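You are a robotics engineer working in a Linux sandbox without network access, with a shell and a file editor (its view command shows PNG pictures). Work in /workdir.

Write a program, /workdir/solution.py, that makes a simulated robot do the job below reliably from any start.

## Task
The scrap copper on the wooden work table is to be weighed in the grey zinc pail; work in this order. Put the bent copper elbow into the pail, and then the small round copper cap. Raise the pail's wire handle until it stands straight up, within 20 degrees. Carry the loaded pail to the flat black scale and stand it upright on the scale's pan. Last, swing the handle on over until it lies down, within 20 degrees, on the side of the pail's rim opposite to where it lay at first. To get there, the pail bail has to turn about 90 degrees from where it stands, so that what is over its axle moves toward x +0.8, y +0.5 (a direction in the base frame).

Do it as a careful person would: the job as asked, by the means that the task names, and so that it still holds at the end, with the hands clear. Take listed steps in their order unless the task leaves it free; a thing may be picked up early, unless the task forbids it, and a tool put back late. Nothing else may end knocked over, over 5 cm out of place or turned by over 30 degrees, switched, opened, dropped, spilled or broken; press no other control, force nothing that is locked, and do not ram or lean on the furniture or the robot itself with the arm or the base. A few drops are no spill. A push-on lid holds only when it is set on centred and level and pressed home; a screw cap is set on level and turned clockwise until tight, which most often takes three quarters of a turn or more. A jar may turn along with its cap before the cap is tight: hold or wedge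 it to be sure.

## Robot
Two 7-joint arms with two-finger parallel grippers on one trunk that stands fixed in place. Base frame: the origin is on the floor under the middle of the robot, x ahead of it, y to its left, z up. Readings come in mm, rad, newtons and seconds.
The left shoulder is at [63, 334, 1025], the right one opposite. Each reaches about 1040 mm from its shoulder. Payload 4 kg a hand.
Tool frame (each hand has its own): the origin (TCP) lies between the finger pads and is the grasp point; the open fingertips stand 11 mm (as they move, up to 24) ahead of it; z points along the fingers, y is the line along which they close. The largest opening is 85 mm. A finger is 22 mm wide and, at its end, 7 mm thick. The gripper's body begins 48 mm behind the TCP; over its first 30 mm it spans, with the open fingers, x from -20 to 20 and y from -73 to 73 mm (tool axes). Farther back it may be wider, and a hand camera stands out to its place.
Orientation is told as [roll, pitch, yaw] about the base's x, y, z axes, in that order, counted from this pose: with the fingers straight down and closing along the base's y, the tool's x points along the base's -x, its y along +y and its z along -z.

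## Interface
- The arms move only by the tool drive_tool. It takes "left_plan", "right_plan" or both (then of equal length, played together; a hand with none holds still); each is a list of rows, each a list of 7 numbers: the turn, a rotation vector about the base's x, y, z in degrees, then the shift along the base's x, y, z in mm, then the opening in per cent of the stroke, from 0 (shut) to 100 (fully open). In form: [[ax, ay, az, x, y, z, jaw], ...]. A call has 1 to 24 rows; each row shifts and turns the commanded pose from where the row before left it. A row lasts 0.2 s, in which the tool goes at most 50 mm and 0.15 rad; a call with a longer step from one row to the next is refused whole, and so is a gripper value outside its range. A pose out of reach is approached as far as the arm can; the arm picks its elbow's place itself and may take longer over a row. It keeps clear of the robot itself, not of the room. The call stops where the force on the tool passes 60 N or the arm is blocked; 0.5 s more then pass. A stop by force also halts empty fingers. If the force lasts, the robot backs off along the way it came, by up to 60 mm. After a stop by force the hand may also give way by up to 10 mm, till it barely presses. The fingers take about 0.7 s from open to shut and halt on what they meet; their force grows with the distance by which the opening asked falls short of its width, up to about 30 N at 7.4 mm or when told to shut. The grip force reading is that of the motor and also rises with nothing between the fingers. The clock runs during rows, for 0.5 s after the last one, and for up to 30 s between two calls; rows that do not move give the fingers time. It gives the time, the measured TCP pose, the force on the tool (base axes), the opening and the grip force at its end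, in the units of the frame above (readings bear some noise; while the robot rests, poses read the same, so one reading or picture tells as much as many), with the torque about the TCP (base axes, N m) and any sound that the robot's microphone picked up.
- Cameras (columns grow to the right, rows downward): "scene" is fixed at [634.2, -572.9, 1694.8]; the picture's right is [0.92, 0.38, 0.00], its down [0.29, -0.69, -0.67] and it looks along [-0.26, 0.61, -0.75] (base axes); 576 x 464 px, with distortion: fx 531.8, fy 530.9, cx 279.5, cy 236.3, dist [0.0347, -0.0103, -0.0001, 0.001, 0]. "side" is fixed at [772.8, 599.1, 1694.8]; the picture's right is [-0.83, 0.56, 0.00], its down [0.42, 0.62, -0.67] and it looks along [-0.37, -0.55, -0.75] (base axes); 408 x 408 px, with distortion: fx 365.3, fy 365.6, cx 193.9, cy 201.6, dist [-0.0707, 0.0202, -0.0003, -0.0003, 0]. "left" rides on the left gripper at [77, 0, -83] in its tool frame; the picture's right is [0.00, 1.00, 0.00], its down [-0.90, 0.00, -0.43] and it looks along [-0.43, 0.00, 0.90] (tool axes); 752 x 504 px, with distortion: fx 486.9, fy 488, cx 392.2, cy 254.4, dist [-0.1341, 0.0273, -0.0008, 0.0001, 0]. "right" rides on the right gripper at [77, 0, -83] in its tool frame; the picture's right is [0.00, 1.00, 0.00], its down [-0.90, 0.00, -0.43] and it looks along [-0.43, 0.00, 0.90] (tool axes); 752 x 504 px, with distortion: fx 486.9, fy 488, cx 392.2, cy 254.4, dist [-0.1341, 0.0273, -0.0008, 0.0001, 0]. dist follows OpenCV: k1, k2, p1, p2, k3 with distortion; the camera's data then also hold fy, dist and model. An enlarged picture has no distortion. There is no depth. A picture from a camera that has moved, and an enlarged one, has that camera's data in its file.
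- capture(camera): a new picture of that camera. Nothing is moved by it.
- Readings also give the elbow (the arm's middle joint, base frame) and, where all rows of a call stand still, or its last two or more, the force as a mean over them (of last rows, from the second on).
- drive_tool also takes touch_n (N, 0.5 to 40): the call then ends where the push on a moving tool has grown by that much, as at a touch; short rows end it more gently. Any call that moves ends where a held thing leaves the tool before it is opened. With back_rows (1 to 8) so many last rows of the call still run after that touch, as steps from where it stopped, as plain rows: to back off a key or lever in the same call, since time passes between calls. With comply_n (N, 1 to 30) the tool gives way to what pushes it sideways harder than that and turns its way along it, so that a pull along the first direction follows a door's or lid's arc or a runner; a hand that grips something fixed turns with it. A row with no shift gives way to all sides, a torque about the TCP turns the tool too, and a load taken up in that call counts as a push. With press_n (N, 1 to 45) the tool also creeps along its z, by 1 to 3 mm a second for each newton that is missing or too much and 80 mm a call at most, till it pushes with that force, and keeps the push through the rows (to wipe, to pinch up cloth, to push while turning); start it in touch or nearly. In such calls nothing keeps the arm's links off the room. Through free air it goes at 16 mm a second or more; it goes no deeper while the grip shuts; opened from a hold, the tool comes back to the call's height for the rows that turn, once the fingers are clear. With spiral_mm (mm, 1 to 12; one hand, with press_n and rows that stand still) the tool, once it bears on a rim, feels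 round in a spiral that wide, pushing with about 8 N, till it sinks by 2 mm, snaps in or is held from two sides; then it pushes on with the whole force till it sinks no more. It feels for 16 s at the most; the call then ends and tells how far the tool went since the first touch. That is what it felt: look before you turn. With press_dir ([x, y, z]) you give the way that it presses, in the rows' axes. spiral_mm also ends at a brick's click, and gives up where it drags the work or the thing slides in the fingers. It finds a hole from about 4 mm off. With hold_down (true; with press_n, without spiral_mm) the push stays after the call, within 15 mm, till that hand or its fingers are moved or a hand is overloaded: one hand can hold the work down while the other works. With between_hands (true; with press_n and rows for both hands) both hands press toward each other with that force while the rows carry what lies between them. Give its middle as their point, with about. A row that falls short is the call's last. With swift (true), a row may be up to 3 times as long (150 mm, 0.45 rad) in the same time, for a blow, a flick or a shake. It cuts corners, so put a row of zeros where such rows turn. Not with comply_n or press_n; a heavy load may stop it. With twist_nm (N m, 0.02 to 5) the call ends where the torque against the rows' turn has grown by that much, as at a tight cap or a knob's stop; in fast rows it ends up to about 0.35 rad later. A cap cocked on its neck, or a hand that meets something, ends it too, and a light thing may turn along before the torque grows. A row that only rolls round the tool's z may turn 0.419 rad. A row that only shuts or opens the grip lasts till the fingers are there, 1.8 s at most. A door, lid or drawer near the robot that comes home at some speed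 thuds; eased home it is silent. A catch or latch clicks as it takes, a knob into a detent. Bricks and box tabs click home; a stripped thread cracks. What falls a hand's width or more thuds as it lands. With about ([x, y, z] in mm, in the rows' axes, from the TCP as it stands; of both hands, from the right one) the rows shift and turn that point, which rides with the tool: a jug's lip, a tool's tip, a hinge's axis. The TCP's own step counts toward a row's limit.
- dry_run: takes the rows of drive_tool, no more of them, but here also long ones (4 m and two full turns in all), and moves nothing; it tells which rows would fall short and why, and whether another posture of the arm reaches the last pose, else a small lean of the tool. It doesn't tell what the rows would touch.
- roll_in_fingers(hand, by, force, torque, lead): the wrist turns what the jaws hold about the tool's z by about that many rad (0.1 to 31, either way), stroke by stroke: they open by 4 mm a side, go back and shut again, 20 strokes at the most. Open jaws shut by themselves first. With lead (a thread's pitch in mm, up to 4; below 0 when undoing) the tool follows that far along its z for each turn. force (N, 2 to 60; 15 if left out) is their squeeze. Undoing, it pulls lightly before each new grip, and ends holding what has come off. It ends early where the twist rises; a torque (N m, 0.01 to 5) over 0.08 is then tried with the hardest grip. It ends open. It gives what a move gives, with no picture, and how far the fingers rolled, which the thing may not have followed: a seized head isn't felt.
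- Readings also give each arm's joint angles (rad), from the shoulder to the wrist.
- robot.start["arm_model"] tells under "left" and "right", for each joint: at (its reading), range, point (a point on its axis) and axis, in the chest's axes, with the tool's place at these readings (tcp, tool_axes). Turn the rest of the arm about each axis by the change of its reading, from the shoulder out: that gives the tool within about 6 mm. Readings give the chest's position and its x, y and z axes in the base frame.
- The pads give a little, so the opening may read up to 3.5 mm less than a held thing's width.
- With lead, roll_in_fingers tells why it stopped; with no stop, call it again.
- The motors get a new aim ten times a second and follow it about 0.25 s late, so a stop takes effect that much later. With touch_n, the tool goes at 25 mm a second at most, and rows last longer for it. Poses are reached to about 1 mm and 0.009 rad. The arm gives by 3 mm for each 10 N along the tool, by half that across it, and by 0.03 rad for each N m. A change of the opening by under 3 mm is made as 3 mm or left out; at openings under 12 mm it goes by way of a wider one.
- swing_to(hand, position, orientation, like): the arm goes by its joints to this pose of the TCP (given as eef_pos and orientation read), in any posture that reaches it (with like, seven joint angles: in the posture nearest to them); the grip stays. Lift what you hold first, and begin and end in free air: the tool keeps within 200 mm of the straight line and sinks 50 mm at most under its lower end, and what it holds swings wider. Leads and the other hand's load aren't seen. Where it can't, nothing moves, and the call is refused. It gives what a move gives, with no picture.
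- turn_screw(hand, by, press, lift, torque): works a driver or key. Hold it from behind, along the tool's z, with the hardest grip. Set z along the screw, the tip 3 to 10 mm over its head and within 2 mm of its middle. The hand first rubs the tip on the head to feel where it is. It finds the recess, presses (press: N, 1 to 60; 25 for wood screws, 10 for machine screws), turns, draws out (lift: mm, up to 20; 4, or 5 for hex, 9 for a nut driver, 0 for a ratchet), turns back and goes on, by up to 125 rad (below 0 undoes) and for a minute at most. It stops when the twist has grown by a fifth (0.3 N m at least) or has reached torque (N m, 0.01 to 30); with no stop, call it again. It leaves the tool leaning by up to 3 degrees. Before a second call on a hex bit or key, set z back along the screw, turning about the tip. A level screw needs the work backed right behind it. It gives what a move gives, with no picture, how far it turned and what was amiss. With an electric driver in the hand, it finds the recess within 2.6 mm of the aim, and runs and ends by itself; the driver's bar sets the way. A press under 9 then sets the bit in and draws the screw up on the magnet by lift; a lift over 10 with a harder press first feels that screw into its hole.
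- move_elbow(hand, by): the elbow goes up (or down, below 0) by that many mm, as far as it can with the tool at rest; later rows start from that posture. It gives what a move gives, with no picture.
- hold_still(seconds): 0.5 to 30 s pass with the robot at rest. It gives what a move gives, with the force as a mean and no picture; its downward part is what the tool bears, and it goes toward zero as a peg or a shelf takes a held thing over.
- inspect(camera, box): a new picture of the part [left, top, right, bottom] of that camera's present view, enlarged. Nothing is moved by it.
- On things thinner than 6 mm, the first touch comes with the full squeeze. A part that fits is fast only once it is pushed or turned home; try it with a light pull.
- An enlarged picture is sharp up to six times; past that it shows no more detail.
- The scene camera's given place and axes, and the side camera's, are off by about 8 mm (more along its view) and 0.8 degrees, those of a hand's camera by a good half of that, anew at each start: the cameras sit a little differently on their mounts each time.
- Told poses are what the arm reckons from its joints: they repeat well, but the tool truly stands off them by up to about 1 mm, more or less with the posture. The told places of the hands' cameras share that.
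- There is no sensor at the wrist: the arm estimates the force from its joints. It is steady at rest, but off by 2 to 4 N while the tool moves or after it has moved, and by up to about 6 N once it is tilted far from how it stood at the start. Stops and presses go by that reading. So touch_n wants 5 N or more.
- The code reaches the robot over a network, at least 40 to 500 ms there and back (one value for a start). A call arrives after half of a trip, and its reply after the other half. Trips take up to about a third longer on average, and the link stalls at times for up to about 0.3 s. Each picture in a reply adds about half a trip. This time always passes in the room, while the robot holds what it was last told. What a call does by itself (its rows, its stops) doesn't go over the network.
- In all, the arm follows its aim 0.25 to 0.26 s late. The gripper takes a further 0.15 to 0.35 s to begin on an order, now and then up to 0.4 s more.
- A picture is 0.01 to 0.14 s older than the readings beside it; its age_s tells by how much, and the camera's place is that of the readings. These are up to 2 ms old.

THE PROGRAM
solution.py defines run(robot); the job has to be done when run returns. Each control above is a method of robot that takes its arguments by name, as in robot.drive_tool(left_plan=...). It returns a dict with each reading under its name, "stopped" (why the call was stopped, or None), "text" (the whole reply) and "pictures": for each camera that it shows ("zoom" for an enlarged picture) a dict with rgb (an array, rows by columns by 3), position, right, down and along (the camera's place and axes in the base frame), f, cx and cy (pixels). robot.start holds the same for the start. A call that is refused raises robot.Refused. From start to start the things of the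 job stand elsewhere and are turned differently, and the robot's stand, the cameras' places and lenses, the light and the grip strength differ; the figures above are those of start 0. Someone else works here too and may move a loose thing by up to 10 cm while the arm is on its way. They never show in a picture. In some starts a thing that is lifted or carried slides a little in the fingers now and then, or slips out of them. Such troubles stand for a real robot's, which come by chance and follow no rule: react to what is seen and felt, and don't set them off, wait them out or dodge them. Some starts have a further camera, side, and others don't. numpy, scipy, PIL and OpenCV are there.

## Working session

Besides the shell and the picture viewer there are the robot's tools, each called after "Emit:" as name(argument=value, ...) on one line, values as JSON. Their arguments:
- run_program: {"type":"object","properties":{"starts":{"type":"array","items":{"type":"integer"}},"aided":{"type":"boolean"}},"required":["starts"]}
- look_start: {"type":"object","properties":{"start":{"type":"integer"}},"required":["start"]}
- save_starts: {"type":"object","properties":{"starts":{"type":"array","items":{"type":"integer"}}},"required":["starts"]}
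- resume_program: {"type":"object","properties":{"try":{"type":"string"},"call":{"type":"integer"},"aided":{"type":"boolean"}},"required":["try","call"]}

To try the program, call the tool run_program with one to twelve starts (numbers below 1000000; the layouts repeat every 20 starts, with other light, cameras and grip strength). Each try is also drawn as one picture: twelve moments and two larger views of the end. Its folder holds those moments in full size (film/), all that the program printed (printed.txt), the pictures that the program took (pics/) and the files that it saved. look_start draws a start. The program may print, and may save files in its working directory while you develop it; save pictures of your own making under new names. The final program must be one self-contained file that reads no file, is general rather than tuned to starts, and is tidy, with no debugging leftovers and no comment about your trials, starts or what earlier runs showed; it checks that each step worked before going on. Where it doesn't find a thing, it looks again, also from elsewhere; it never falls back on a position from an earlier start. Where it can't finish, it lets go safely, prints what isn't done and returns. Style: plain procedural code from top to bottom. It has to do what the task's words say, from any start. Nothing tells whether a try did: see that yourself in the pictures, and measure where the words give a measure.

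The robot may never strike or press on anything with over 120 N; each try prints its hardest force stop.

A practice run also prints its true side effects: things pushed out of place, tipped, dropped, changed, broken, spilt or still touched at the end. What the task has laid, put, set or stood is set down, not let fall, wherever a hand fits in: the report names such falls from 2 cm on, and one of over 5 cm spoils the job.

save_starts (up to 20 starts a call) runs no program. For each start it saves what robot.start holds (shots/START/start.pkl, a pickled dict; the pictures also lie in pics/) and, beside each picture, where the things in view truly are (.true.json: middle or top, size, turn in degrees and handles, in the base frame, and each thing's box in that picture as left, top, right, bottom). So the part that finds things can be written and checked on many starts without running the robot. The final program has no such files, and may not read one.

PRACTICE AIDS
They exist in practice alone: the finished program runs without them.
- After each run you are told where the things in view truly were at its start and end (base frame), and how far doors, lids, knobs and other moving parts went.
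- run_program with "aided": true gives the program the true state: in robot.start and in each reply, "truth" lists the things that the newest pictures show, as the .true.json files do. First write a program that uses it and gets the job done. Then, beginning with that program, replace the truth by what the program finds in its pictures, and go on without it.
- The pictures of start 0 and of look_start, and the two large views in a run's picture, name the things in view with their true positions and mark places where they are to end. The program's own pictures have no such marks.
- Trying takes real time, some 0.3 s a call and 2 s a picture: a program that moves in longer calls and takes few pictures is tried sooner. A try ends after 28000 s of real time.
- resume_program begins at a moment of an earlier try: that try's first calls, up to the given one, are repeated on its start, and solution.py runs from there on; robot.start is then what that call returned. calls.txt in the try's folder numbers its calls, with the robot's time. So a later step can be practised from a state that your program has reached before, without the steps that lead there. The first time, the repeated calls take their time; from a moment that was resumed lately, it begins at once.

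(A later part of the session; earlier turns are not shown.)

```bash
cd /workdir && wc -l parts/*.py
```

```text
  100 parts/10_core.py
   94 parts/20_camera.py
   98 parts/30_shapes.py
   94 parts/40_travel.py
  291 parts/50_find.py
   47 parts/55_search.py
  103 parts/60_bail.py
  152 parts/70_copper.py
   72 parts/80_carry.py
   65 parts/90_run.py
 1116 total
```

```bash
cd /workdir && cat parts/10_core.py parts/20_camera.py parts/30_shapes.py parts/40_travel.py
```

```text
from contextlib import suppress
from itertools import product

import cv2
import numpy as np
from scipy.ndimage import map_coordinates
from scipy.optimize import least_squares
from scipy.spatial.transform import Rotation

UP = np.array([0.0, 0.0, 1.0])
HANDS = ("left", "right")
TOOL_AT_ZERO = np.diag([-1.0, 1.0, -1.0])
STROKE = 85.0
WRIST_BACK = 309.5
CAMERA_AT = np.array([77.0, 0.0, -82.6])
CAMERA_AXES = np.array([[0.0, 1.0, 0.0], [-0.9026, 0.0, -0.4304], [-0.4304, 0.0, 0.9026]]).T

state = {"readings": {}, "opening": {}, "mount": {}, "shoulder": {}}


class Trouble(Exception):
    """The job cannot be carried on."""


def unit(v):
    return np.asarray(v, float) / np.linalg.norm(v)


def level(azimuth):
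    """The horizontal unit vector with this azimuth in degrees."""
    return np.array([np.cos(np.radians(azimuth)), np.sin(np.radians(azimuth)), 0.0])


def azimuth_of(v):
    return float(np.degrees(np.arctan2(v[1], v[0])))


def wrap(angle):
    return (angle + 180.0) % 360.0 - 180.0


def tool_axes(azimuth, tilt, roll=0.0):
    """Fingers leaning from straight down toward the azimuth; with no roll the camera is on top."""
    z = level(azimuth) * np.sin(np.radians(tilt)) - UP * np.cos(np.radians(tilt))
    x = level(azimuth) * np.cos(np.radians(tilt)) + UP * np.sin(np.radians(tilt))
    return np.column_stack([x, np.cross(z, x), z]) @ Rotation.from_euler("z", roll, degrees=True).as_matrix()


def note(reply):
    state["readings"].update(reply)
    return reply


def pose_of(hand):
    readings = state["readings"]
    axes = Rotation.from_euler("xyz", readings[hand + "_orientation"]).as_matrix() @ TOOL_AT_ZERO
    return np.array(readings[hand + "_eef_pos"], float), axes


def bearing(hand, point):
    """Azimuth from the hand's shoulder to the point."""
    return azimuth_of(point - state["shoulder"][hand])


def rows_for(hand, poses, step, turn):
    """Rows that lead from the present pose through the poses, with the opening as it is asked."""
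    rows, (place, axes) = [], pose_of(hand)
    jaw = float(np.clip(100.0 * state["opening"][hand] / STROKE, 0.0, 100.0))
    for next_place, next_axes in poses:
        shift = next_place - place
        spin = Rotation.from_matrix(next_axes @ axes.T).as_rotvec()
        count = int(max(1, np.ceil(np.linalg.norm(shift) / step), np.ceil(np.linalg.norm(spin) / turn)))
        rows += [[*(np.degrees(spin) / count).tolist(), *(shift / count).tolist(), jaw]] * count
        place, axes = next_place, next_axes
    return rows


def move(robot, hand, poses, step=40.0, turn=0.13, **options):
    """Drives through the poses; tells whether the last one was reached with no stop."""
    rows = rows_for(hand, poses, step, turn)
    calls = -(-len(rows) // 24)
    for k in range(calls):
        part = rows[k * len(rows) // calls:(k + 1) * len(rows) // calls]
        if note(robot.drive_tool(**{hand + "_plan": part}, **options))["stopped"]:
            return False
    place, axes = pose_of(hand)
    turned = Rotation.from_matrix(poses[-1][1] @ axes.T).magnitude()
    return np.linalg.norm(place - poses[-1][0]) < 5.0 and turned < 0.05


def can_follow(robot, hand, poses):
    reply = robot.dry_run(**{hand + "_plan": rows_for(hand, poses, np.inf, np.inf)})
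    return "fall short" not in reply["text"]


def set_opening(robot, hand, opening):
    """Moves the fingers alone and gives the opening that they come to."""
    state["opening"][hand] = opening
    jaw = float(np.clip(100.0 * opening / STROKE, 0.0, 100.0))
    return note(robot.drive_tool(**{hand + "_plan": [[0, 0, 0, 0, 0, 0, jaw]]}))[hand + "_grip_width"]


def view_of(picture, mount, tool):
    """A hand camera's picture with the camera's place worked out from the tool's pose and the mount's error."""
    return dict(picture, tool=tool, eye=tool[0] + tool[1] @ (CAMERA_AT + mount[:3]),
                axes=tool[1] @ Rotation.from_rotvec(mount[3:]).as_matrix() @ CAMERA_AXES)


def look(robot, hand):
    picture = robot.capture(camera=hand)["pictures"][hand]
    return dict(view_of(picture, state["mount"][hand], pose_of(hand)), opening=state["readings"][hand + "_grip_width"])


def project(view, points):
    """Pixels of base-frame points; those far outside the lens's field go far off the picture."""
    local = (points - view["eye"]) @ view["axes"]
    depth = np.maximum(local[..., 2], 1.0)
    x, y = local[..., 0] / depth, local[..., 1] / depth
    k1, k2, p1, p2, k3 = view["dist"]
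    r2 = np.minimum(x * x + y * y, 1.5)
    gain = 1 + r2 * (k1 + r2 * (k2 + r2 * k3))
    xc, yc = np.clip(x, -1.3, 1.3), np.clip(y, -1.3, 1.3)
    u = x * gain + 2 * p1 * xc * yc + p2 * (r2 + 2 * xc * xc)
    v = y * gain + p1 * (r2 + 2 * yc * yc) + 2 * p2 * xc * yc
    return np.stack([view["f"] * u + view["cx"], view["fy"] * v + view["cy"]], -1)


def sample(image, pixels):
    return map_coordinates(image, [pixels[..., 1], pixels[..., 0]], order=1, mode="nearest")


def grey_of(view):
    return cv2.GaussianBlur(view["rgb"].astype(np.float32).mean(2), (0, 0), 0.9)


def across(view, points, tangents, outward):
    """Pixels of points on edges, and the edges' normals in the picture on the side of outward."""
    pixels = project(view, points)
    along = project(view, points + 0.1 * tangents) - pixels
    normals = np.stack([-along[:, 1], along[:, 0]], 1) / (np.linalg.norm(along, axis=1)[:, None] + 1e-12)
    side = np.sum(normals * (project(view, points + 0.1 * outward) - pixels), 1)
    return pixels, normals * np.where(side < 0, -1.0, 1.0)[:, None]


def peaks(response, offsets):
    """Place and height of the highest point of each row, between the samples."""
    rows = np.arange(len(response))
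    best = np.clip(response.argmax(1), 1, len(offsets) - 2)
    before, top, after = response[rows, best - 1], response[rows, best], response[rows, best + 1]
    between = np.clip(0.5 * (before - after) / np.minimum(before - 2 * top + after, -1e-9), -1, 1)
    return offsets[best] + between * (offsets[1] - offsets[0]), top


def pad_edges():
    """Edges of the open finger pads in the tool frame: point, tangent, brighter side, whether that side is sure."""
    edges = []
    for s in (-1, 1):
        edges += [([11, s * 44.03, z], [0, 0, 1], [0, s, 0], 1) for z in np.linspace(-23, 3, 10)]
        edges += [([11, s * 49.09, z], [0, 0, 1], [0, -s, 0], 1) for z in np.linspace(-23, -4, 10)]
        edges += [([11, s * y, -26.65], [0, 1, 0], [0, 0, 1], 1) for y in np.linspace(45.2, 48.2, 4)]
        edges += [([9.3, s * y, 9.76], [0, 1, 0], [0, 0, -1], 0) for y in np.linspace(43.6, 48.4, 6)]
        edges += [([x, s * 42.6, 11], [1, 0, 0], [0, 0, 1], 0) for x in np.linspace(-4, 4, 6)]
        edges += [([-11.07, s * 42.6, z], [0, 0, 1], [-1, 0, 0], 0) for z in np.linspace(-20, 3, 10)]
    return [np.array(column, float) for column in zip(*edges)]


def find_mount(pictures):
    """Error of a hand camera's mount (shift, rotation vector) from pictures of its open fingers, and the share of edges that fit."""
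    tool = (np.zeros(3), np.eye(3))
    points, tangents, brighter, sure = pad_edges()
    greys = [grey_of(picture) for picture in pictures]
    told = view_of(pictures[0], np.zeros(6), tool)
    span, depth = np.arange(-11.0, 11.1), np.arange(-18.0, 18.1, 1.5)
    shifts = np.stack(np.meshgrid(span, span, depth), -1).reshape(-1, 3) @ CAMERA_AXES.T
    sides = [project(told, (points + s * brighter)[::2] - shifts[:, None]) for s in (0.9, -0.9)]
    score = 0
    for grey in greys:
        contrast = sample(np.log(grey + 10), sides[0]) - sample(np.log(grey + 10), sides[1])
        score = score + np.clip(np.where(sure[::2], contrast, np.abs(contrast)), -0.3, 0.3).mean(1)
    mount = np.r_[shifts[score.argmax()], 0, 0, 0]
    for reach in (5, 3, 2):
        pixels, normals = across(view_of(pictures[0], mount, tool), points, tangents, brighter)
        offsets = np.arange(-reach, reach + 0.01, 0.25)
        line = pixels[:, None] + offsets[:, None] * normals[:, None]
        steps = [sample(g, line + 0.7 * normals[:, None]) - sample(g, line - 0.7 * normals[:, None]) for g in greys]
        found, strength = peaks(np.mean([np.where(sure[:, None], s, np.abs(s)) for s in steps], 0), offsets)
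        weight = np.clip(strength / 8, 0, 1) ** 2 * (pixels[:, 1] < len(greys[0]) - 4)

        def misses(guess):
            return np.sum((project(view_of(pictures[0], guess, tool), points) - pixels) * normals, 1) - found

        mount = least_squares(lambda m: np.r_[weight * misses(m) / 0.4, m[:3] / 4, m[3:] / 0.006], mount,
                              loss="cauchy", x_scale=[1, 1, 1, 0.01, 0.01, 0.01]).x
    return mount, float(np.mean((np.abs(misses(mount)) < 0.7) & (strength > 2)))


PAIL_HEIGHT = 140.0
PAIL_RADII = (67.0, 88.0)
PAIL_FLOOR = 3.5
RIM_RADIUS, RIM_HEIGHT = 92.5, 138.5
AXLE_HEIGHT = 126.0
BAIL_RADIUS, WIRE_RADIUS = 97.0, 2.2
BAIL_CORNERS = np.arange(-90.0, 90.1, 22.5)
SCALE_HEIGHT = 18.0


def tip_ahead(opening):
    """How far the fingertips stand ahead of the TCP."""
    return 24.0 - 13.0 * (max(opening - 10.0, 0.0) / 75.0) ** 2


def hand_boxes(opening):
    """The hand as rounded boxes in the tool frame: lower corners, upper corners, rounding. The fingers come first."""
    half, tip, link = opening / 2, tip_ahead(opening), 61.0 + 0.15 * opening
    sides = [(11, half, half + 7, tip - 38, tip),
             (8, half + 7, half + 13, tip - 38, tip - 6),
             (15, half, half + 30, tip - 58, tip - 40),
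             (15, half, (half + 30 + link) / 2, tip - 72, tip - 56),
             (15, 0, link, tip - 104, tip - 72)]
    boxes = [[-x, min(s * a, s * b), z0, x, max(s * a, s * b), z1, 0] for x, a, b, z0, z1 in sides for s in (-1, 1)]
    boxes += [[-20, -40, -100, 20, 40, -48, 0], [-54, -17, -122, -30, 17, -84, 0],
              [64, -14, -110, 87, 14, -85, 0], [37, -14, -124, 97, 14, -100, 0], [37, -46, -165, 80, 46, -135, 0],
              [0, 0, -150, 0, 0, -122, 39], [0, 0, -330, 0, 0, -180, 48]]
    boxes = np.array(boxes, float)
    return boxes[:, :3], boxes[:, 3:6], boxes[:, 6]


def clearance(pose, opening, points, skip=0):
    """Least distance from the points to the hand, leaving out its first boxes."""
    low, high, rounding = (part[skip:] for part in hand_boxes(opening))
    local = ((points - pose[0]) @ pose[1])[:, None]
    beyond = np.maximum(low - local, local - high)
    return float(np.min(np.linalg.norm(np.maximum(beyond, 0), axis=2) + np.minimum(beyond.max(2), 0) - rounding, initial=100.0))


def extent(pose, opening, direction):
    """How far the hand reaches along a direction of the base frame."""
    low, high, rounding = hand_boxes(opening)
    local = direction @ pose[1]
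    return float(pose[0] @ direction + np.max(np.maximum(low * local, high * local).sum(1) + rounding))


def strain(hand, pose):
    """How near a pose lies to the limits of the arm with its elbow up: 0 is easy, 1 is at a limit."""
    upper, fore = 421.0, 314.0
    to_wrist = pose[0] - WRIST_BACK * pose[1][:, 2] - state["shoulder"][hand]
    distance = np.linalg.norm(to_wrist)
    line = to_wrist / distance
    lift = unit(UP - line * line[2])
    near = np.clip((upper ** 2 + distance ** 2 - fore ** 2) / (2 * distance), -upper, upper)
    forearm = unit(to_wrist - near * line - np.sqrt(upper ** 2 - near ** 2) * lift)
    bend = np.degrees(np.arccos(np.clip(forearm @ pose[1][:, 2], -1, 1)))
    return max(0.0, (distance - 620) / 105, (350 - distance) / 90, (bend - 85) / 27, (abs(roll_of(hand, pose)) - 100) / 55)


def ring(radius, height, count):
    angles = np.linspace(0, 2 * np.pi, count, endpoint=False)
    return np.stack([radius * np.cos(angles), radius * np.sin(angles), np.full(count, height)], 1)


def pail_at(foot, up, side, angle):
    """A pail: the middle of its bottom, its axes (x toward the side from which the bail's angle counts), and that angle."""
    x = unit(level(side) - up * (level(side) @ up))
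    return {"foot": foot, "axes": np.column_stack([x, np.cross(up, x), up]), "side": side, "angle": angle}


def from_other_side(pail):
    return pail_at(pail["foot"], pail["axes"][:, 2], wrap(pail["side"] + 180.0), 180.0 - pail["angle"])


def on_pail(pail, points):
    return pail["foot"] + points @ pail["axes"].T


def wall_radius(height):
    return np.interp(height, (0, PAIL_HEIGHT), PAIL_RADII)


def wall_points(pail, lowest=0.0):
    return on_pail(pail, np.vstack([ring(wall_radius(height), height, 60) for height in np.arange(PAIL_HEIGHT, lowest - 1, -14.0)]))


def wire_points(pail, angle, along):
    """Points and tangents of the bail, turned up by angle, at places along it (degrees from its middle)."""
    out = np.array([np.cos(np.radians(angle)), 0.0, np.sin(np.radians(angle))])

    def at(places):
        a, b = (np.interp(places, BAIL_CORNERS, f(np.radians(BAIL_CORNERS))) for f in (np.cos, np.sin))
        return on_pail(pail, UP * AXLE_HEIGHT + BAIL_RADIUS * (np.multiply.outer(a, out) + np.multiply.outer(b, [0, 1, 0])))

    tangents = at(along + 2.0) - at(along - 2.0)
    return at(along), tangents / np.linalg.norm(tangents, axis=-1, keepdims=True)


USUAL_TABLE_HEIGHT = 860.0
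OVER_RIM, OVER_BAIL = 195.0, 265.0
LONGEST_REACH = 715.0
PLAIN_POSTURE = [0.0, 0.15, 0.0, 0.9, 0.0, 1.5, 0.0]


def upright_frame(hand, place, z):
    """Tool axes with this z and no roll of the wrist: the camera lies on the outer side, in the plane of the arm."""
    x = unit(np.cross(z, level(bearing(hand, place - WRIST_BACK * z) + 90.0)))
    return np.column_stack([x, np.cross(z, x), z])


def roll_of(hand, pose):
    return azimuth_of(pose[1][:, 0] @ upright_frame(hand, pose[0], pose[1][:, 2]))


def blend(hand, start, end):
    """Poses from one to the other along which the wrist rolls the way that stays inside its range."""
    rolls = roll_of(hand, start), roll_of(hand, end)
    count = int(abs(rolls[1] - rolls[0]) // 60) + 1
    poses = []
    for share in np.arange(1, count) / count:
        place = start[0] + share * (end[0] - start[0])
        z = unit(start[1][:, 2] + share * (end[1][:, 2] - start[1][:, 2]))
        spin = Rotation.from_euler("z", np.interp(share, (0, 1), rolls), degrees=True).as_matrix()
        poses.append((place, upright_frame(hand, place, z) @ spin))
    return poses + [end]


def shifted(pose, shift):
    return pose[0] + shift, pose[1]


def raised(hand, pose, height):
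    """The pose drawn up till the whole hand is that high over the table, and back enough to stay within reach."""
    way = UP - pose[1][:, 2]
    pose = shifted(pose, way / way[2] * max(state["table"] + height + extent(pose, STROKE, -UP), 0.0))
    to_wrist = pose[0] - WRIST_BACK * pose[1][:, 2] - state["shoulder"][hand]
    too_far = np.linalg.norm(to_wrist[:2]) - np.sqrt(max(LONGEST_REACH ** 2 - to_wrist[2] ** 2, 0.0))
    return shifted(pose, -level(azimuth_of(to_wrist)) * max(too_far, 0.0))


def way_over(hand, end, height=OVER_BAIL):
    """Poses that lead up, across at that height over the table or above it, and down to the end."""
    start = raised(hand, pose_of(hand), height)
    return [start] + [raised(hand, pose, height) for pose in blend(hand, start, raised(hand, end, height))] + [end]


def other(hand):
    return HANDS[1 - HANDS.index(hand)]


def camera_pose(hand, eye, target):
    """The pose in which the hand's camera stands at eye and has the target a little above the middle of its picture."""
    axes = upright_frame(hand, eye, unit(target - eye)) @ Rotation.from_euler("y", 22.0, degrees=True).as_matrix()
    return eye - axes @ CAMERA_AT, axes


def rest_pose(hand):
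    """High and out of the other arm's way, with the camera on the hand's half of the table."""
    shoulder = state["shoulder"][hand]
    outward = np.sign(shoulder[1])
    return camera_pose(hand, shoulder + [490.0, 65.0 * outward, 450.0], shoulder + [590.0, -95.0 * outward, -165.0])


def rest(robot, hands=HANDS):
    """Takes the hands to their rest poses, and their arms back to the plain posture with the elbow up."""
    for hand in hands:
        place, axes = rest_pose(hand)
        if np.linalg.norm(pose_of(hand)[0] - place) > 10.0:
            there = move(robot, hand, way_over(hand, (place, axes)))
            if not there or np.abs(np.subtract(state["readings"][hand + "_joint angles"], PLAIN_POSTURE)).max() > 0.9:
                orientation = Rotation.from_matrix(axes @ TOOL_AT_ZERO).as_euler("xyz")
                with suppress(robot.Refused):
                    note(robot.swing_to(hand=hand, position=place.tolist(), orientation=orientation.tolist(), like=PLAIN_POSTURE))


def go(robot, hand, end, height=OVER_BAIL):
    """Takes the hand to a pose, once the other one is out of the way; tells whether it got there."""
    rest(robot, [other(hand)])
    return move(robot, hand, way_over(hand, end, height))


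def watch(robot, target, height, aside=0.0):
    """A view of the target by the nearer hand, with the camera that high above it and that far to one side."""
    hand = min(HANDS, key=lambda hand: np.linalg.norm(target - state["shoulder"][hand]) + 60.0 * (hand == "left"))
    toward, distance = bearing(hand, target), np.linalg.norm((target - state["shoulder"][hand])[:2])
    out = 50.0 if distance < 520.0 else -60.0 - max(distance - 700.0, 0.0)
    if not holding(hand):
        state["opening"][hand] = STROKE
    go(robot, hand, camera_pose(hand, target + UP * height + level(toward) * out + level(toward + 90.0) * aside, target))
    return look(robot, hand)
```

```bash
cd /workdir && cat parts/50_find.py parts/55_search.py
```

```text
PIECES = ("elbow", "cap")
WORK_AREA = np.array([[330.0, -520.0], [950.0, 660.0]])


def area_round(point, half):
    return point[:2] + np.array([[-half], [half]])


def free_part(view):
    """Mask of the picture that the hand itself does not cover."""
    if "free" not in view:
        view["free"] = np.zeros(view["rgb"].shape[:2], np.uint8)
        view["free"][4:-4, 4:-4] = 1
        low, high, _ = hand_boxes(view["opening"])
        for box in zip(low[:8] - 1.5, high[:8] + 1.5):
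            corners = view["tool"][0] + np.array(list(product(*zip(*box)))) @ view["tool"][1].T
            cv2.fillConvexPoly(view["free"], cv2.convexHull(project(view, corners).astype(np.int32)), 0)
    return view["free"]


def shows(view, pixels):
    return map_coordinates(free_part(view), [pixels[..., 1], pixels[..., 0]], order=0) > 0


def log_colours(view):
    if "log" not in view:
        view["log"] = np.log(cv2.GaussianBlur(view["rgb"].astype(np.float32), (0, 0), 0.8) + 8.0)
    return view["log"]


def from_above(view, image, height, step, area=WORK_AREA):
    """The image laid onto a level plane, with rows along x and columns along y; which of it shows; and its points."""
    x, y = np.meshgrid(*(np.arange(low, high, step) for low, high in area.T), indexing="ij")
    points = np.stack([x, y, np.full_like(x, height)], -1)
    pixels = project(view, points).astype(np.float32)
    return cv2.remap(image, pixels, None, cv2.INTER_LINEAR), cv2.remap(free_part(view), pixels, None, cv2.INTER_NEAREST), points


def best_outline(views, images, height, outlines, area=WORK_AREA):
    """Where on a level plane one of the outlines (points, their brighter sides) fits best: score, place and which one."""
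    step, slopes, shown = 2.0, 0.0, 0.0
    for view, image in zip(views, images):
        flat, valid, points = from_above(view, image, height, step, area)
        valid = cv2.erode(valid, np.ones((5, 5), np.uint8)).astype(np.float32)
        slope = np.array(np.gradient(cv2.GaussianBlur(flat, (0, 0), 0.9)))
        slopes, shown = slopes + valid * slope / (np.linalg.norm(slope, axis=0) + 0.03), shown + valid
    best = (-np.inf, None, None)
    for which, (edge, brighter) in enumerate(outlines):
        half = int(np.abs(edge[:, :2]).max() / step) + 2
        kernels = np.zeros((3, 2 * half + 1, 2 * half + 1), np.float32)
        for kernel, values in zip(kernels, (brighter[:, 0], brighter[:, 1], 1.0)):
            np.add.at(kernel, tuple(np.round(edge[:, :2] / step).astype(int).T + half), values)
        sums = [cv2.filter2D(layer, -1, kernel, borderType=cv2.BORDER_CONSTANT) for layer, kernel in zip((*slopes, shown), kernels)]
        scores = (sums[0] + sums[1]) / (0.6 * np.maximum(sums[2], 0.4 * len(views) * len(edge)) + 0.4 * len(views) * len(edge))
        if scores.max() > best[0]:
            best = (float(scores.max()), points[np.unravel_index(scores.argmax(), scores.shape)], which)
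    return best


def fit_edges(views, images, edges_of, guess, spread, reaches):
    """Changes a model's numbers till its edges (points, tangents, brighter sides) lie on those of the pictures.

    Gives the numbers, and for each edge point in each view whether it shows and whether it fits.
    """
    numbers = guess
    for reach in reaches:
        offsets, marks = np.arange(-reach, reach + 0.01, 0.25), []
        for view, image in zip(views, images):
            pixels, normals = across(view, *edges_of(numbers, view))
            line = pixels[:, None] + offsets[:, None] * normals[:, None]
            rise = sample(image, line + 0.8 * normals[:, None]) - sample(image, line - 0.8 * normals[:, None])
            found, strength = peaks(np.tanh(rise / 0.25) * (1.0 - 0.3 * (offsets / reach) ** 2), offsets)
            marks.append((pixels + found[:, None] * normals, normals, strength, shows(view, pixels)))
        places, normals, strength, shown = (np.array(column) for column in zip(*marks))
        weight = shown * np.clip(strength / 0.3, 0, 1)

        def misses(trial):
            return np.sum((np.array([project(view, edges_of(trial, view)[0]) for view in views]) - places) * normals, -1)

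        def residuals(trial):
            scaled = (weight * misses(trial)).ravel() / (0.3 + 0.15 * reach)
            return np.r_[np.sign(scaled) * np.sqrt(np.log1p(scaled ** 2)), (trial - guess) / spread]

        numbers = least_squares(residuals, numbers, x_scale=spread, max_nfev=12).x
    return numbers, shown, shown & (np.abs(misses(numbers)) < 1.5) & (strength > 0.15)


RIM_TUBE = 2.0


def rim_edges(numbers, view):
    """The rim's outer edge as the view shows it, for the rim's middle and the slant of the pail's axis."""
    axes = pail_at(numbers[:3], unit([numbers[3], numbers[4], 1.0]), 0.0, 0.0)["axes"]
    outward = ring(1.0, 0.0, 120) @ axes.T
    points, tangents = numbers[:3] + (RIM_RADIUS - RIM_TUBE) * outward, np.cross(axes[:, 2], outward)
    aside = np.cross(tangents, view["eye"] - points)
    aside /= np.linalg.norm(aside, axis=1)[:, None]
    return points + RIM_TUBE * aside, tangents, -aside


def find_pail(views, heights, area=WORK_AREA, may_lean=False):
    """The pail whose rim shows in the views with its foot near one of the heights, or None. Zinc is bluer than what is round it."""
    images = [np.ascontiguousarray(log_colours(view)[..., 2]) for view in views]
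    circle = [(ring(RIM_RADIUS, 0.0, 240), ring(-1.0, 0.0, 240))]
    middle = max((best_outline(views, images, height + RIM_HEIGHT, circle, area) for height in heights), key=lambda best: best[0])[1]
    spread = np.array([10.0, 10.0, 10.0 if len(heights) > 1 else 0.01, 1e-5, 1e-5])
    numbers, shown, fits = fit_edges(views, images, rim_edges, np.r_[middle, 0.0, 0.0], spread, (8, 5, 3, 2))
    if may_lean and fits.sum() < 0.8 * shown.sum():
        leaning = fit_edges(views, images, rim_edges, numbers, np.array([15.0, 15.0, 15.0, 0.2, 0.2]), (20, 14, 10, 7, 5, 3, 2))
        if np.linalg.norm(leaning[0][3:]) > 0.07 and leaning[2].sum() > 1.15 * fits.sum():
            numbers, shown, fits = leaning
    state.setdefault("dbg", []).append(("pail", shown.mean(), fits.sum() / max(shown.sum(), 1), fits.mean()))
    if fits.sum() < 0.62 * shown.sum() or fits.mean() < 0.3:
        return None
    up = unit([numbers[3], numbers[4], 1.0])
    return pail_at(numbers[:3] - RIM_HEIGHT * up, up, 0.0, 0.0)


def edge_field(view, blur):
    """For each pixel the direction across its edge as a vector of twice the angle, of length 1 on any clear edge."""
    down, right = np.gradient(log_colours(view), axis=(0, 1))
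    field = np.stack([(right ** 2 - down ** 2).mean(2), 2 * (right * down).mean(2)])
    return [cv2.GaussianBlur(part, (0, 0), blur) for part in field / (np.linalg.norm(field, axis=0) + 0.03 ** 2)]


def bail_scores(views, pails, blur):
    """For each of the pails, which differ in their bails alone, how much of the wire that should show does so."""
    along = np.arange(-88.5, 89.0, 3.0)
    wires = np.array([wire_points(pail, pail["angle"], along) for pail in pails])
    points, tangents = wires[:, 0].reshape(-1, 3), wires[:, 1].reshape(-1, 3)
    up, rim = pails[0]["axes"][:, 2], on_pail(pails[0], UP * RIM_HEIGHT)
    scores = 0.0
    for view in views:
        field = edge_field(view, blur)
        aside = np.cross(tangents, view["eye"] - points)
        aside *= WIRE_RADIUS / np.linalg.norm(aside, axis=1)[:, None]
        for border in (points + aside, points - aside):
            pixels, normals = across(view, border, tangents, aside)
            sight, depth = view["eye"] - border, (rim - border) @ up
            past_rim = np.linalg.norm(border + sight * (depth / (sight @ up))[:, None] - rim, axis=1) - RIM_RADIUS
            counts = shows(view, pixels) * np.maximum(np.clip(past_rim - 0.8, 0, 1), depth < -10.0)
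            answer = sample(field[0], pixels) * (normals[:, 0] ** 2 - normals[:, 1] ** 2) + sample(field[1], pixels) * 2 * normals.prod(1)
            scores = scores + (counts * (answer - 0.25)).reshape(len(pails), -1).sum(1)
    return scores


def find_bail(views, pail):
    """The pail with the side and angle of its bail, which lies or else stands about upright; None if that does not show."""
    def pails_for(sides, angles):
        return [pail_at(pail["foot"], pail["axes"][:, 2], side, angle) for side, angle in product(sides, angles)]

    found = []
    for pails, blur in ((pails_for(np.arange(-180.0, 180.0, 2.0), [0.0]), 0.5), (pails_for(np.arange(0.0, 180.0, 3.0), np.arange(60.0, 121.0, 2.0)), 2.5)):
        rough = pails[bail_scores(views, pails, blur).argmax()]
        steps = np.arange(-3.0, 3.1, 0.5)
        pails = pails_for(rough["side"] + steps, rough["angle"] + steps if rough["angle"] else [0.0])
        scores = bail_scores(views, pails, 0.5)
        found.append((scores.max(), pails[scores.argmax()]))
    score, best = max(found, key=lambda one: one[0])
    state.setdefault("dbg", []).append(("bail", found[0][0], found[1][0]))
    return best if score > (30.0 if best["angle"] else 10.0) else None


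SCALE_BODY = (-128.0, 92.0, 85.0)
SCALE_DISPLAY = (-115.7, -91.0, 30.3)


def box_edges(back, front, half_width, corner, spacing):
    """Points on the sides of a rectangle, short of its corners, and the outward directions there."""
    xs, ys = np.arange(back + corner, front - corner, spacing), np.arange(corner - half_width, half_width - corner, spacing)
    rows = [(x, s * half_width, 0, 0, s, 0) for x in xs for s in (-1, 1)]
    rows += [(x, y, 0, s, 0, 0) for y in ys for x, s in ((back, -1), (front, 1))]
    return np.array(rows).reshape(-1, 2, 3).swapaxes(0, 1)


def find_scale(view, before=None):
    """The middle of the scale's pan and the scale's axes, from its dark outline and its light display; or None.

    Given the scale as it was before, it only looks near that.
    """
    body, display = box_edges(*SCALE_BODY, 14.0, 5.0), box_edges(*SCALE_DISPLAY, 2.0, 1.5)
    points, brighter = np.vstack([body[0], display[0]]), np.vstack([body[1], -display[1]])
    on_body = np.arange(len(points)) < len(body[0])
    image, top = np.ascontiguousarray(log_colours(view)[..., 1]), state["table"] + SCALE_HEIGHT

    def axes_of(yaw):
        return np.column_stack([level(yaw), level(yaw + 90.0), UP])

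    def edges_of(numbers, view):
        places, normals = np.r_[numbers[:2], top] + points @ axes_of(numbers[2]).T, brighter @ axes_of(numbers[2]).T
        facing = on_body & (np.sum((view["eye"] - places) * normals, 1) > 0)
        return places - np.outer(facing, UP) * (SCALE_HEIGHT - 3.0), np.cross(UP, normals), normals

    yaws = azimuth_of(before["axes"][:, 0]) + np.arange(-48.0, 49.0, 4.0) if before else np.arange(-180.0, 180.0, 4.0)
    outlines = [(points @ axes_of(yaw).T, brighter @ axes_of(yaw).T) for yaw in yaws]
    _, pan, which = best_outline([view], [image], top, outlines, area_round(before["pan"], 240.0) if before else WORK_AREA)
    numbers, _, fits = fit_edges([view], [image], edges_of, np.r_[pan[:2], yaws[which]], np.array([10.0, 10.0, 4.0]), (6, 4, 2))
    places, _, normals = (part[~on_body] for part in edges_of(numbers, view))
    contrast = np.median(sample(image, project(view, places + 2.5 * normals)) - sample(image, project(view, places - 3.0 * normals)))
    state.setdefault("dbg", []).append(("scale", fits[0, on_body].mean(), fits[0, ~on_body].mean(), contrast))
    if fits[0, on_body].mean() < 0.3 or fits[0, ~on_body].mean() < 0.8 or contrast < 0.55:
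        return None
    return {"pan": np.r_[numbers[:2], top], "axes": axes_of(numbers[2])}


def tints(view, height, area):
    """Redness and yellowness on a level plane, 1 mm a pixel, less those of the wood; which of it shows; and its points."""
    colours = log_colours(view)
    tint = colours[..., :2] - colours[..., 1:]
    woody = (tint[..., 0] > 0.12) & (tint[..., 1] > 0.22)
    flat, valid, points = from_above(view, tint - np.median(tint[woody], axis=0) if woody.any() else tint, height, 1.0, area)
    return flat, valid > 0, points


def disc(size):
    return cv2.getStructuringElement(cv2.MORPH_ELLIPSE, (size, size))


def copper_pieces(view, support, area=WORK_AREA, redder=0.11):
    """The coppery patches of fitting size that lie on a level plane, each named by its size."""
    tint, valid, points = tints(view, support + 12.0, area)
    mask = ((tint[..., 0] > redder) & (tint[..., 1] > redder - 0.16) & valid).astype(np.uint8)
    mask = cv2.morphologyEx(cv2.morphologyEx(mask, cv2.MORPH_CLOSE, disc(9)), cv2.MORPH_OPEN, disc(5))
    foreign = valid & ((np.abs(tint[..., 0]) > 0.11) | (tint[..., 1] < -0.2))
    pieces = []
    for contour in cv2.findContours(mask, cv2.RETR_EXTERNAL, cv2.CHAIN_APPROX_NONE)[0]:
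        centre, sides, angle = cv2.minAreaRect(contour)
        short, long = sorted(sides)
        if short < 11.0 or long < 17.0 or long > 66.0:
            continue
        own = cv2.fillConvexPoly(np.zeros_like(mask), cv2.convexHull(contour), 1)
        distance = cv2.distanceTransform(1 - own, cv2.DIST_L2, 3)
        if not valid[distance < 3].all():
            continue
        foot = np.r_[area[0] + centre[::-1], support]
        slant = np.linalg.norm((view["eye"] - foot)[:2]) / (view["eye"][2] - support)
        name = "elbow" if short > 27.5 or long - 15.0 * slant > 29.0 else "cap"
        closings = np.arange(0.0, 180.0, 15.0) if name == "cap" and long - short < 3.0 else (-angle, 90.0 - angle)
        outline = points[contour[::4, 0, 1], contour[::4, 0, 0]] - UP * 12.0
        band = valid & (distance > 3) & (distance < 25)
        near = foreign & (distance > 4) & (distance < 70)
        pieces.append({"name": name, "foot": foot, "outline": outline, "area": cv2.contourArea(contour),
                       "widths": [(closing, np.ptp(outline @ level(closing)) + 1.0) for closing in closings],
                       "neighbours": points[::3, ::3][near[::3, ::3]] + UP * 3.0, "on_wood": 1.0 - foreign[band].mean()})
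    return pieces


def over_scale(point):
    x, y, _ = (point - state["scale"]["pan"]) @ state["scale"]["axes"]
    return SCALE_BODY[0] < x < SCALE_BODY[1] and abs(y) < SCALE_BODY[2]


def find_copper(view, name):
    """The piece of that name where it lies on the table or on the scale, or None."""
    pan = state["scale"]["pan"]
    pieces = [piece for piece in copper_pieces(view, state["table"]) if piece["on_wood"] > 0.45 and not over_scale(piece["foot"])]
    pieces += [piece for piece in copper_pieces(view, pan[2], area_round(pan, 190.0))
               if over_scale(piece["foot"]) and not in_pail_from(view, piece["foot"])]
    return max((piece for piece in pieces if piece["name"] == name), key=lambda piece: piece["on_wood"], default=None)


def in_pail_from(view, point):
    """Whether the view sees the pail's opening where the point would be."""
    rim = on_pail(state["pail"], UP * RIM_HEIGHT)
    sight = view["eye"] - point
    return np.linalg.norm(point + sight * (rim[2] - point[2]) / sight[2] - rim) < RIM_RADIUS


def find_load(views, pail):
    """The names of the copper pieces on the pail's floor, with their places from its middle. Two that touch show as one patch."""
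    load = {}
    for view in views:
        for piece in copper_pieces(view, pail["foot"][2] + PAIL_FLOOR, area_round(pail["foot"], 90.0), redder=0.0):
            place = (piece["foot"] - pail["foot"]) * [1, 1, 0]
            state.setdefault("dbg", []).append(("load " + piece["name"], piece["area"], np.linalg.norm(place)))
            if np.linalg.norm(place) < PAIL_RADII[0]:
                load.update({name: place for name in (PIECES if piece["area"] > 1150.0 else [piece["name"]])})
    return load


def find_free_spot(view):
    """A bare spot of the table that both arms reach with ease, or None."""
    tint, valid, points = tints(view, state["table"], WORK_AREA)
    tint = cv2.GaussianBlur(tint, (0, 0), 3.0)
    bare = valid & (np.abs(tint[..., 0]) < 0.11) & (tint[..., 1] > -0.08)
    room = np.minimum(cv2.distanceTransform(np.pad(bare, 1).astype(np.uint8), cv2.DIST_L2, 3)[1:-1, 1:-1], 65.0)
    farthest = np.max([np.linalg.norm((points - state["shoulder"][hand])[..., :2], axis=2) for hand in HANDS], 0)
    merit = np.where((farthest < 840.0) & (room > 35.0), room - farthest / 40.0, -np.inf)
    return {"foot": points[np.unravel_index(merit.argmax(), merit.shape)]} if np.isfinite(merit.max()) else None


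def search(robot, find, name, near=None):
    """Looks from more and more places, first over the spot where the thing should be, till find sees it in a view."""
    found = near is not None and find(watch(robot, near, 420.0))
    if found:
        return found
    rest(robot)
    for hand in HANDS:
        found = find(look(robot, hand))
        if found:
            return found
    for aside in (0.0, -130.0):
        for x, y in ((540, 420), (580, 180), (600, -40), (600, -280), (740, -160), (740, 60)):
            found = find(watch(robot, np.array([x, y, state["table"]]), 440.0, aside))
            if found:
                return found
    raise Trouble(f"the {name} was not found")


def study_pail(robot):
    """Finds the pail, its bail and its load anew from two sides. The bail's angle counts from the side where it lay first."""
    heights = state["table"] + (np.arange(-10.0, 31.0, 10.0) if "pail" in state else np.arange(-80.0, 81.0, 10.0))
    pail, near = state.get("pail"), None
    for attempt in range(5):
        pail = pail or search(robot, lambda view: find_pail([view], heights, may_lean=True), "pail", near)
        near, rim = pail["foot"], on_pail(pail, UP * RIM_HEIGHT)
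        views = [watch(robot, rim, 290.0 + 8.0 * attempt, side * (95.0 + 10.0 * attempt)) for side in (1, -1)]
        pail = find_pail(views, heights, area_round(rim, 280.0), may_lean=True)
        with_bail = pail and np.linalg.norm(pail["foot"] - near) < 45.0 and find_bail(views, pail)
        if with_bail:
            turned = "pail" in state and abs(wrap(with_bail["side"] - state["pail"]["side"])) > 90.0
            state["pail"], state["load"] = from_other_side(with_bail) if turned else with_bail, find_load(views, pail)
            return
    raise Trouble("the pail and its handle could not be made out")


def pail_shift(robot, hand):
    """How far the pail stands from where it was seen last, by the hand's camera as it is; None if it does not show."""
    foot = state["pail"]["foot"]
    seen = find_pail([look(robot, hand)], [foot[2]], area_round(foot, 250.0))
    return None if seen is None else (seen["foot"] - foot) * [1, 1, 0]


def pail_was_moved(robot, hand):
    shift = pail_shift(robot, hand) if state["pail"]["axes"][2, 2] > 0.999 else None
    return shift is not None and np.linalg.norm(shift) > 10.0
```

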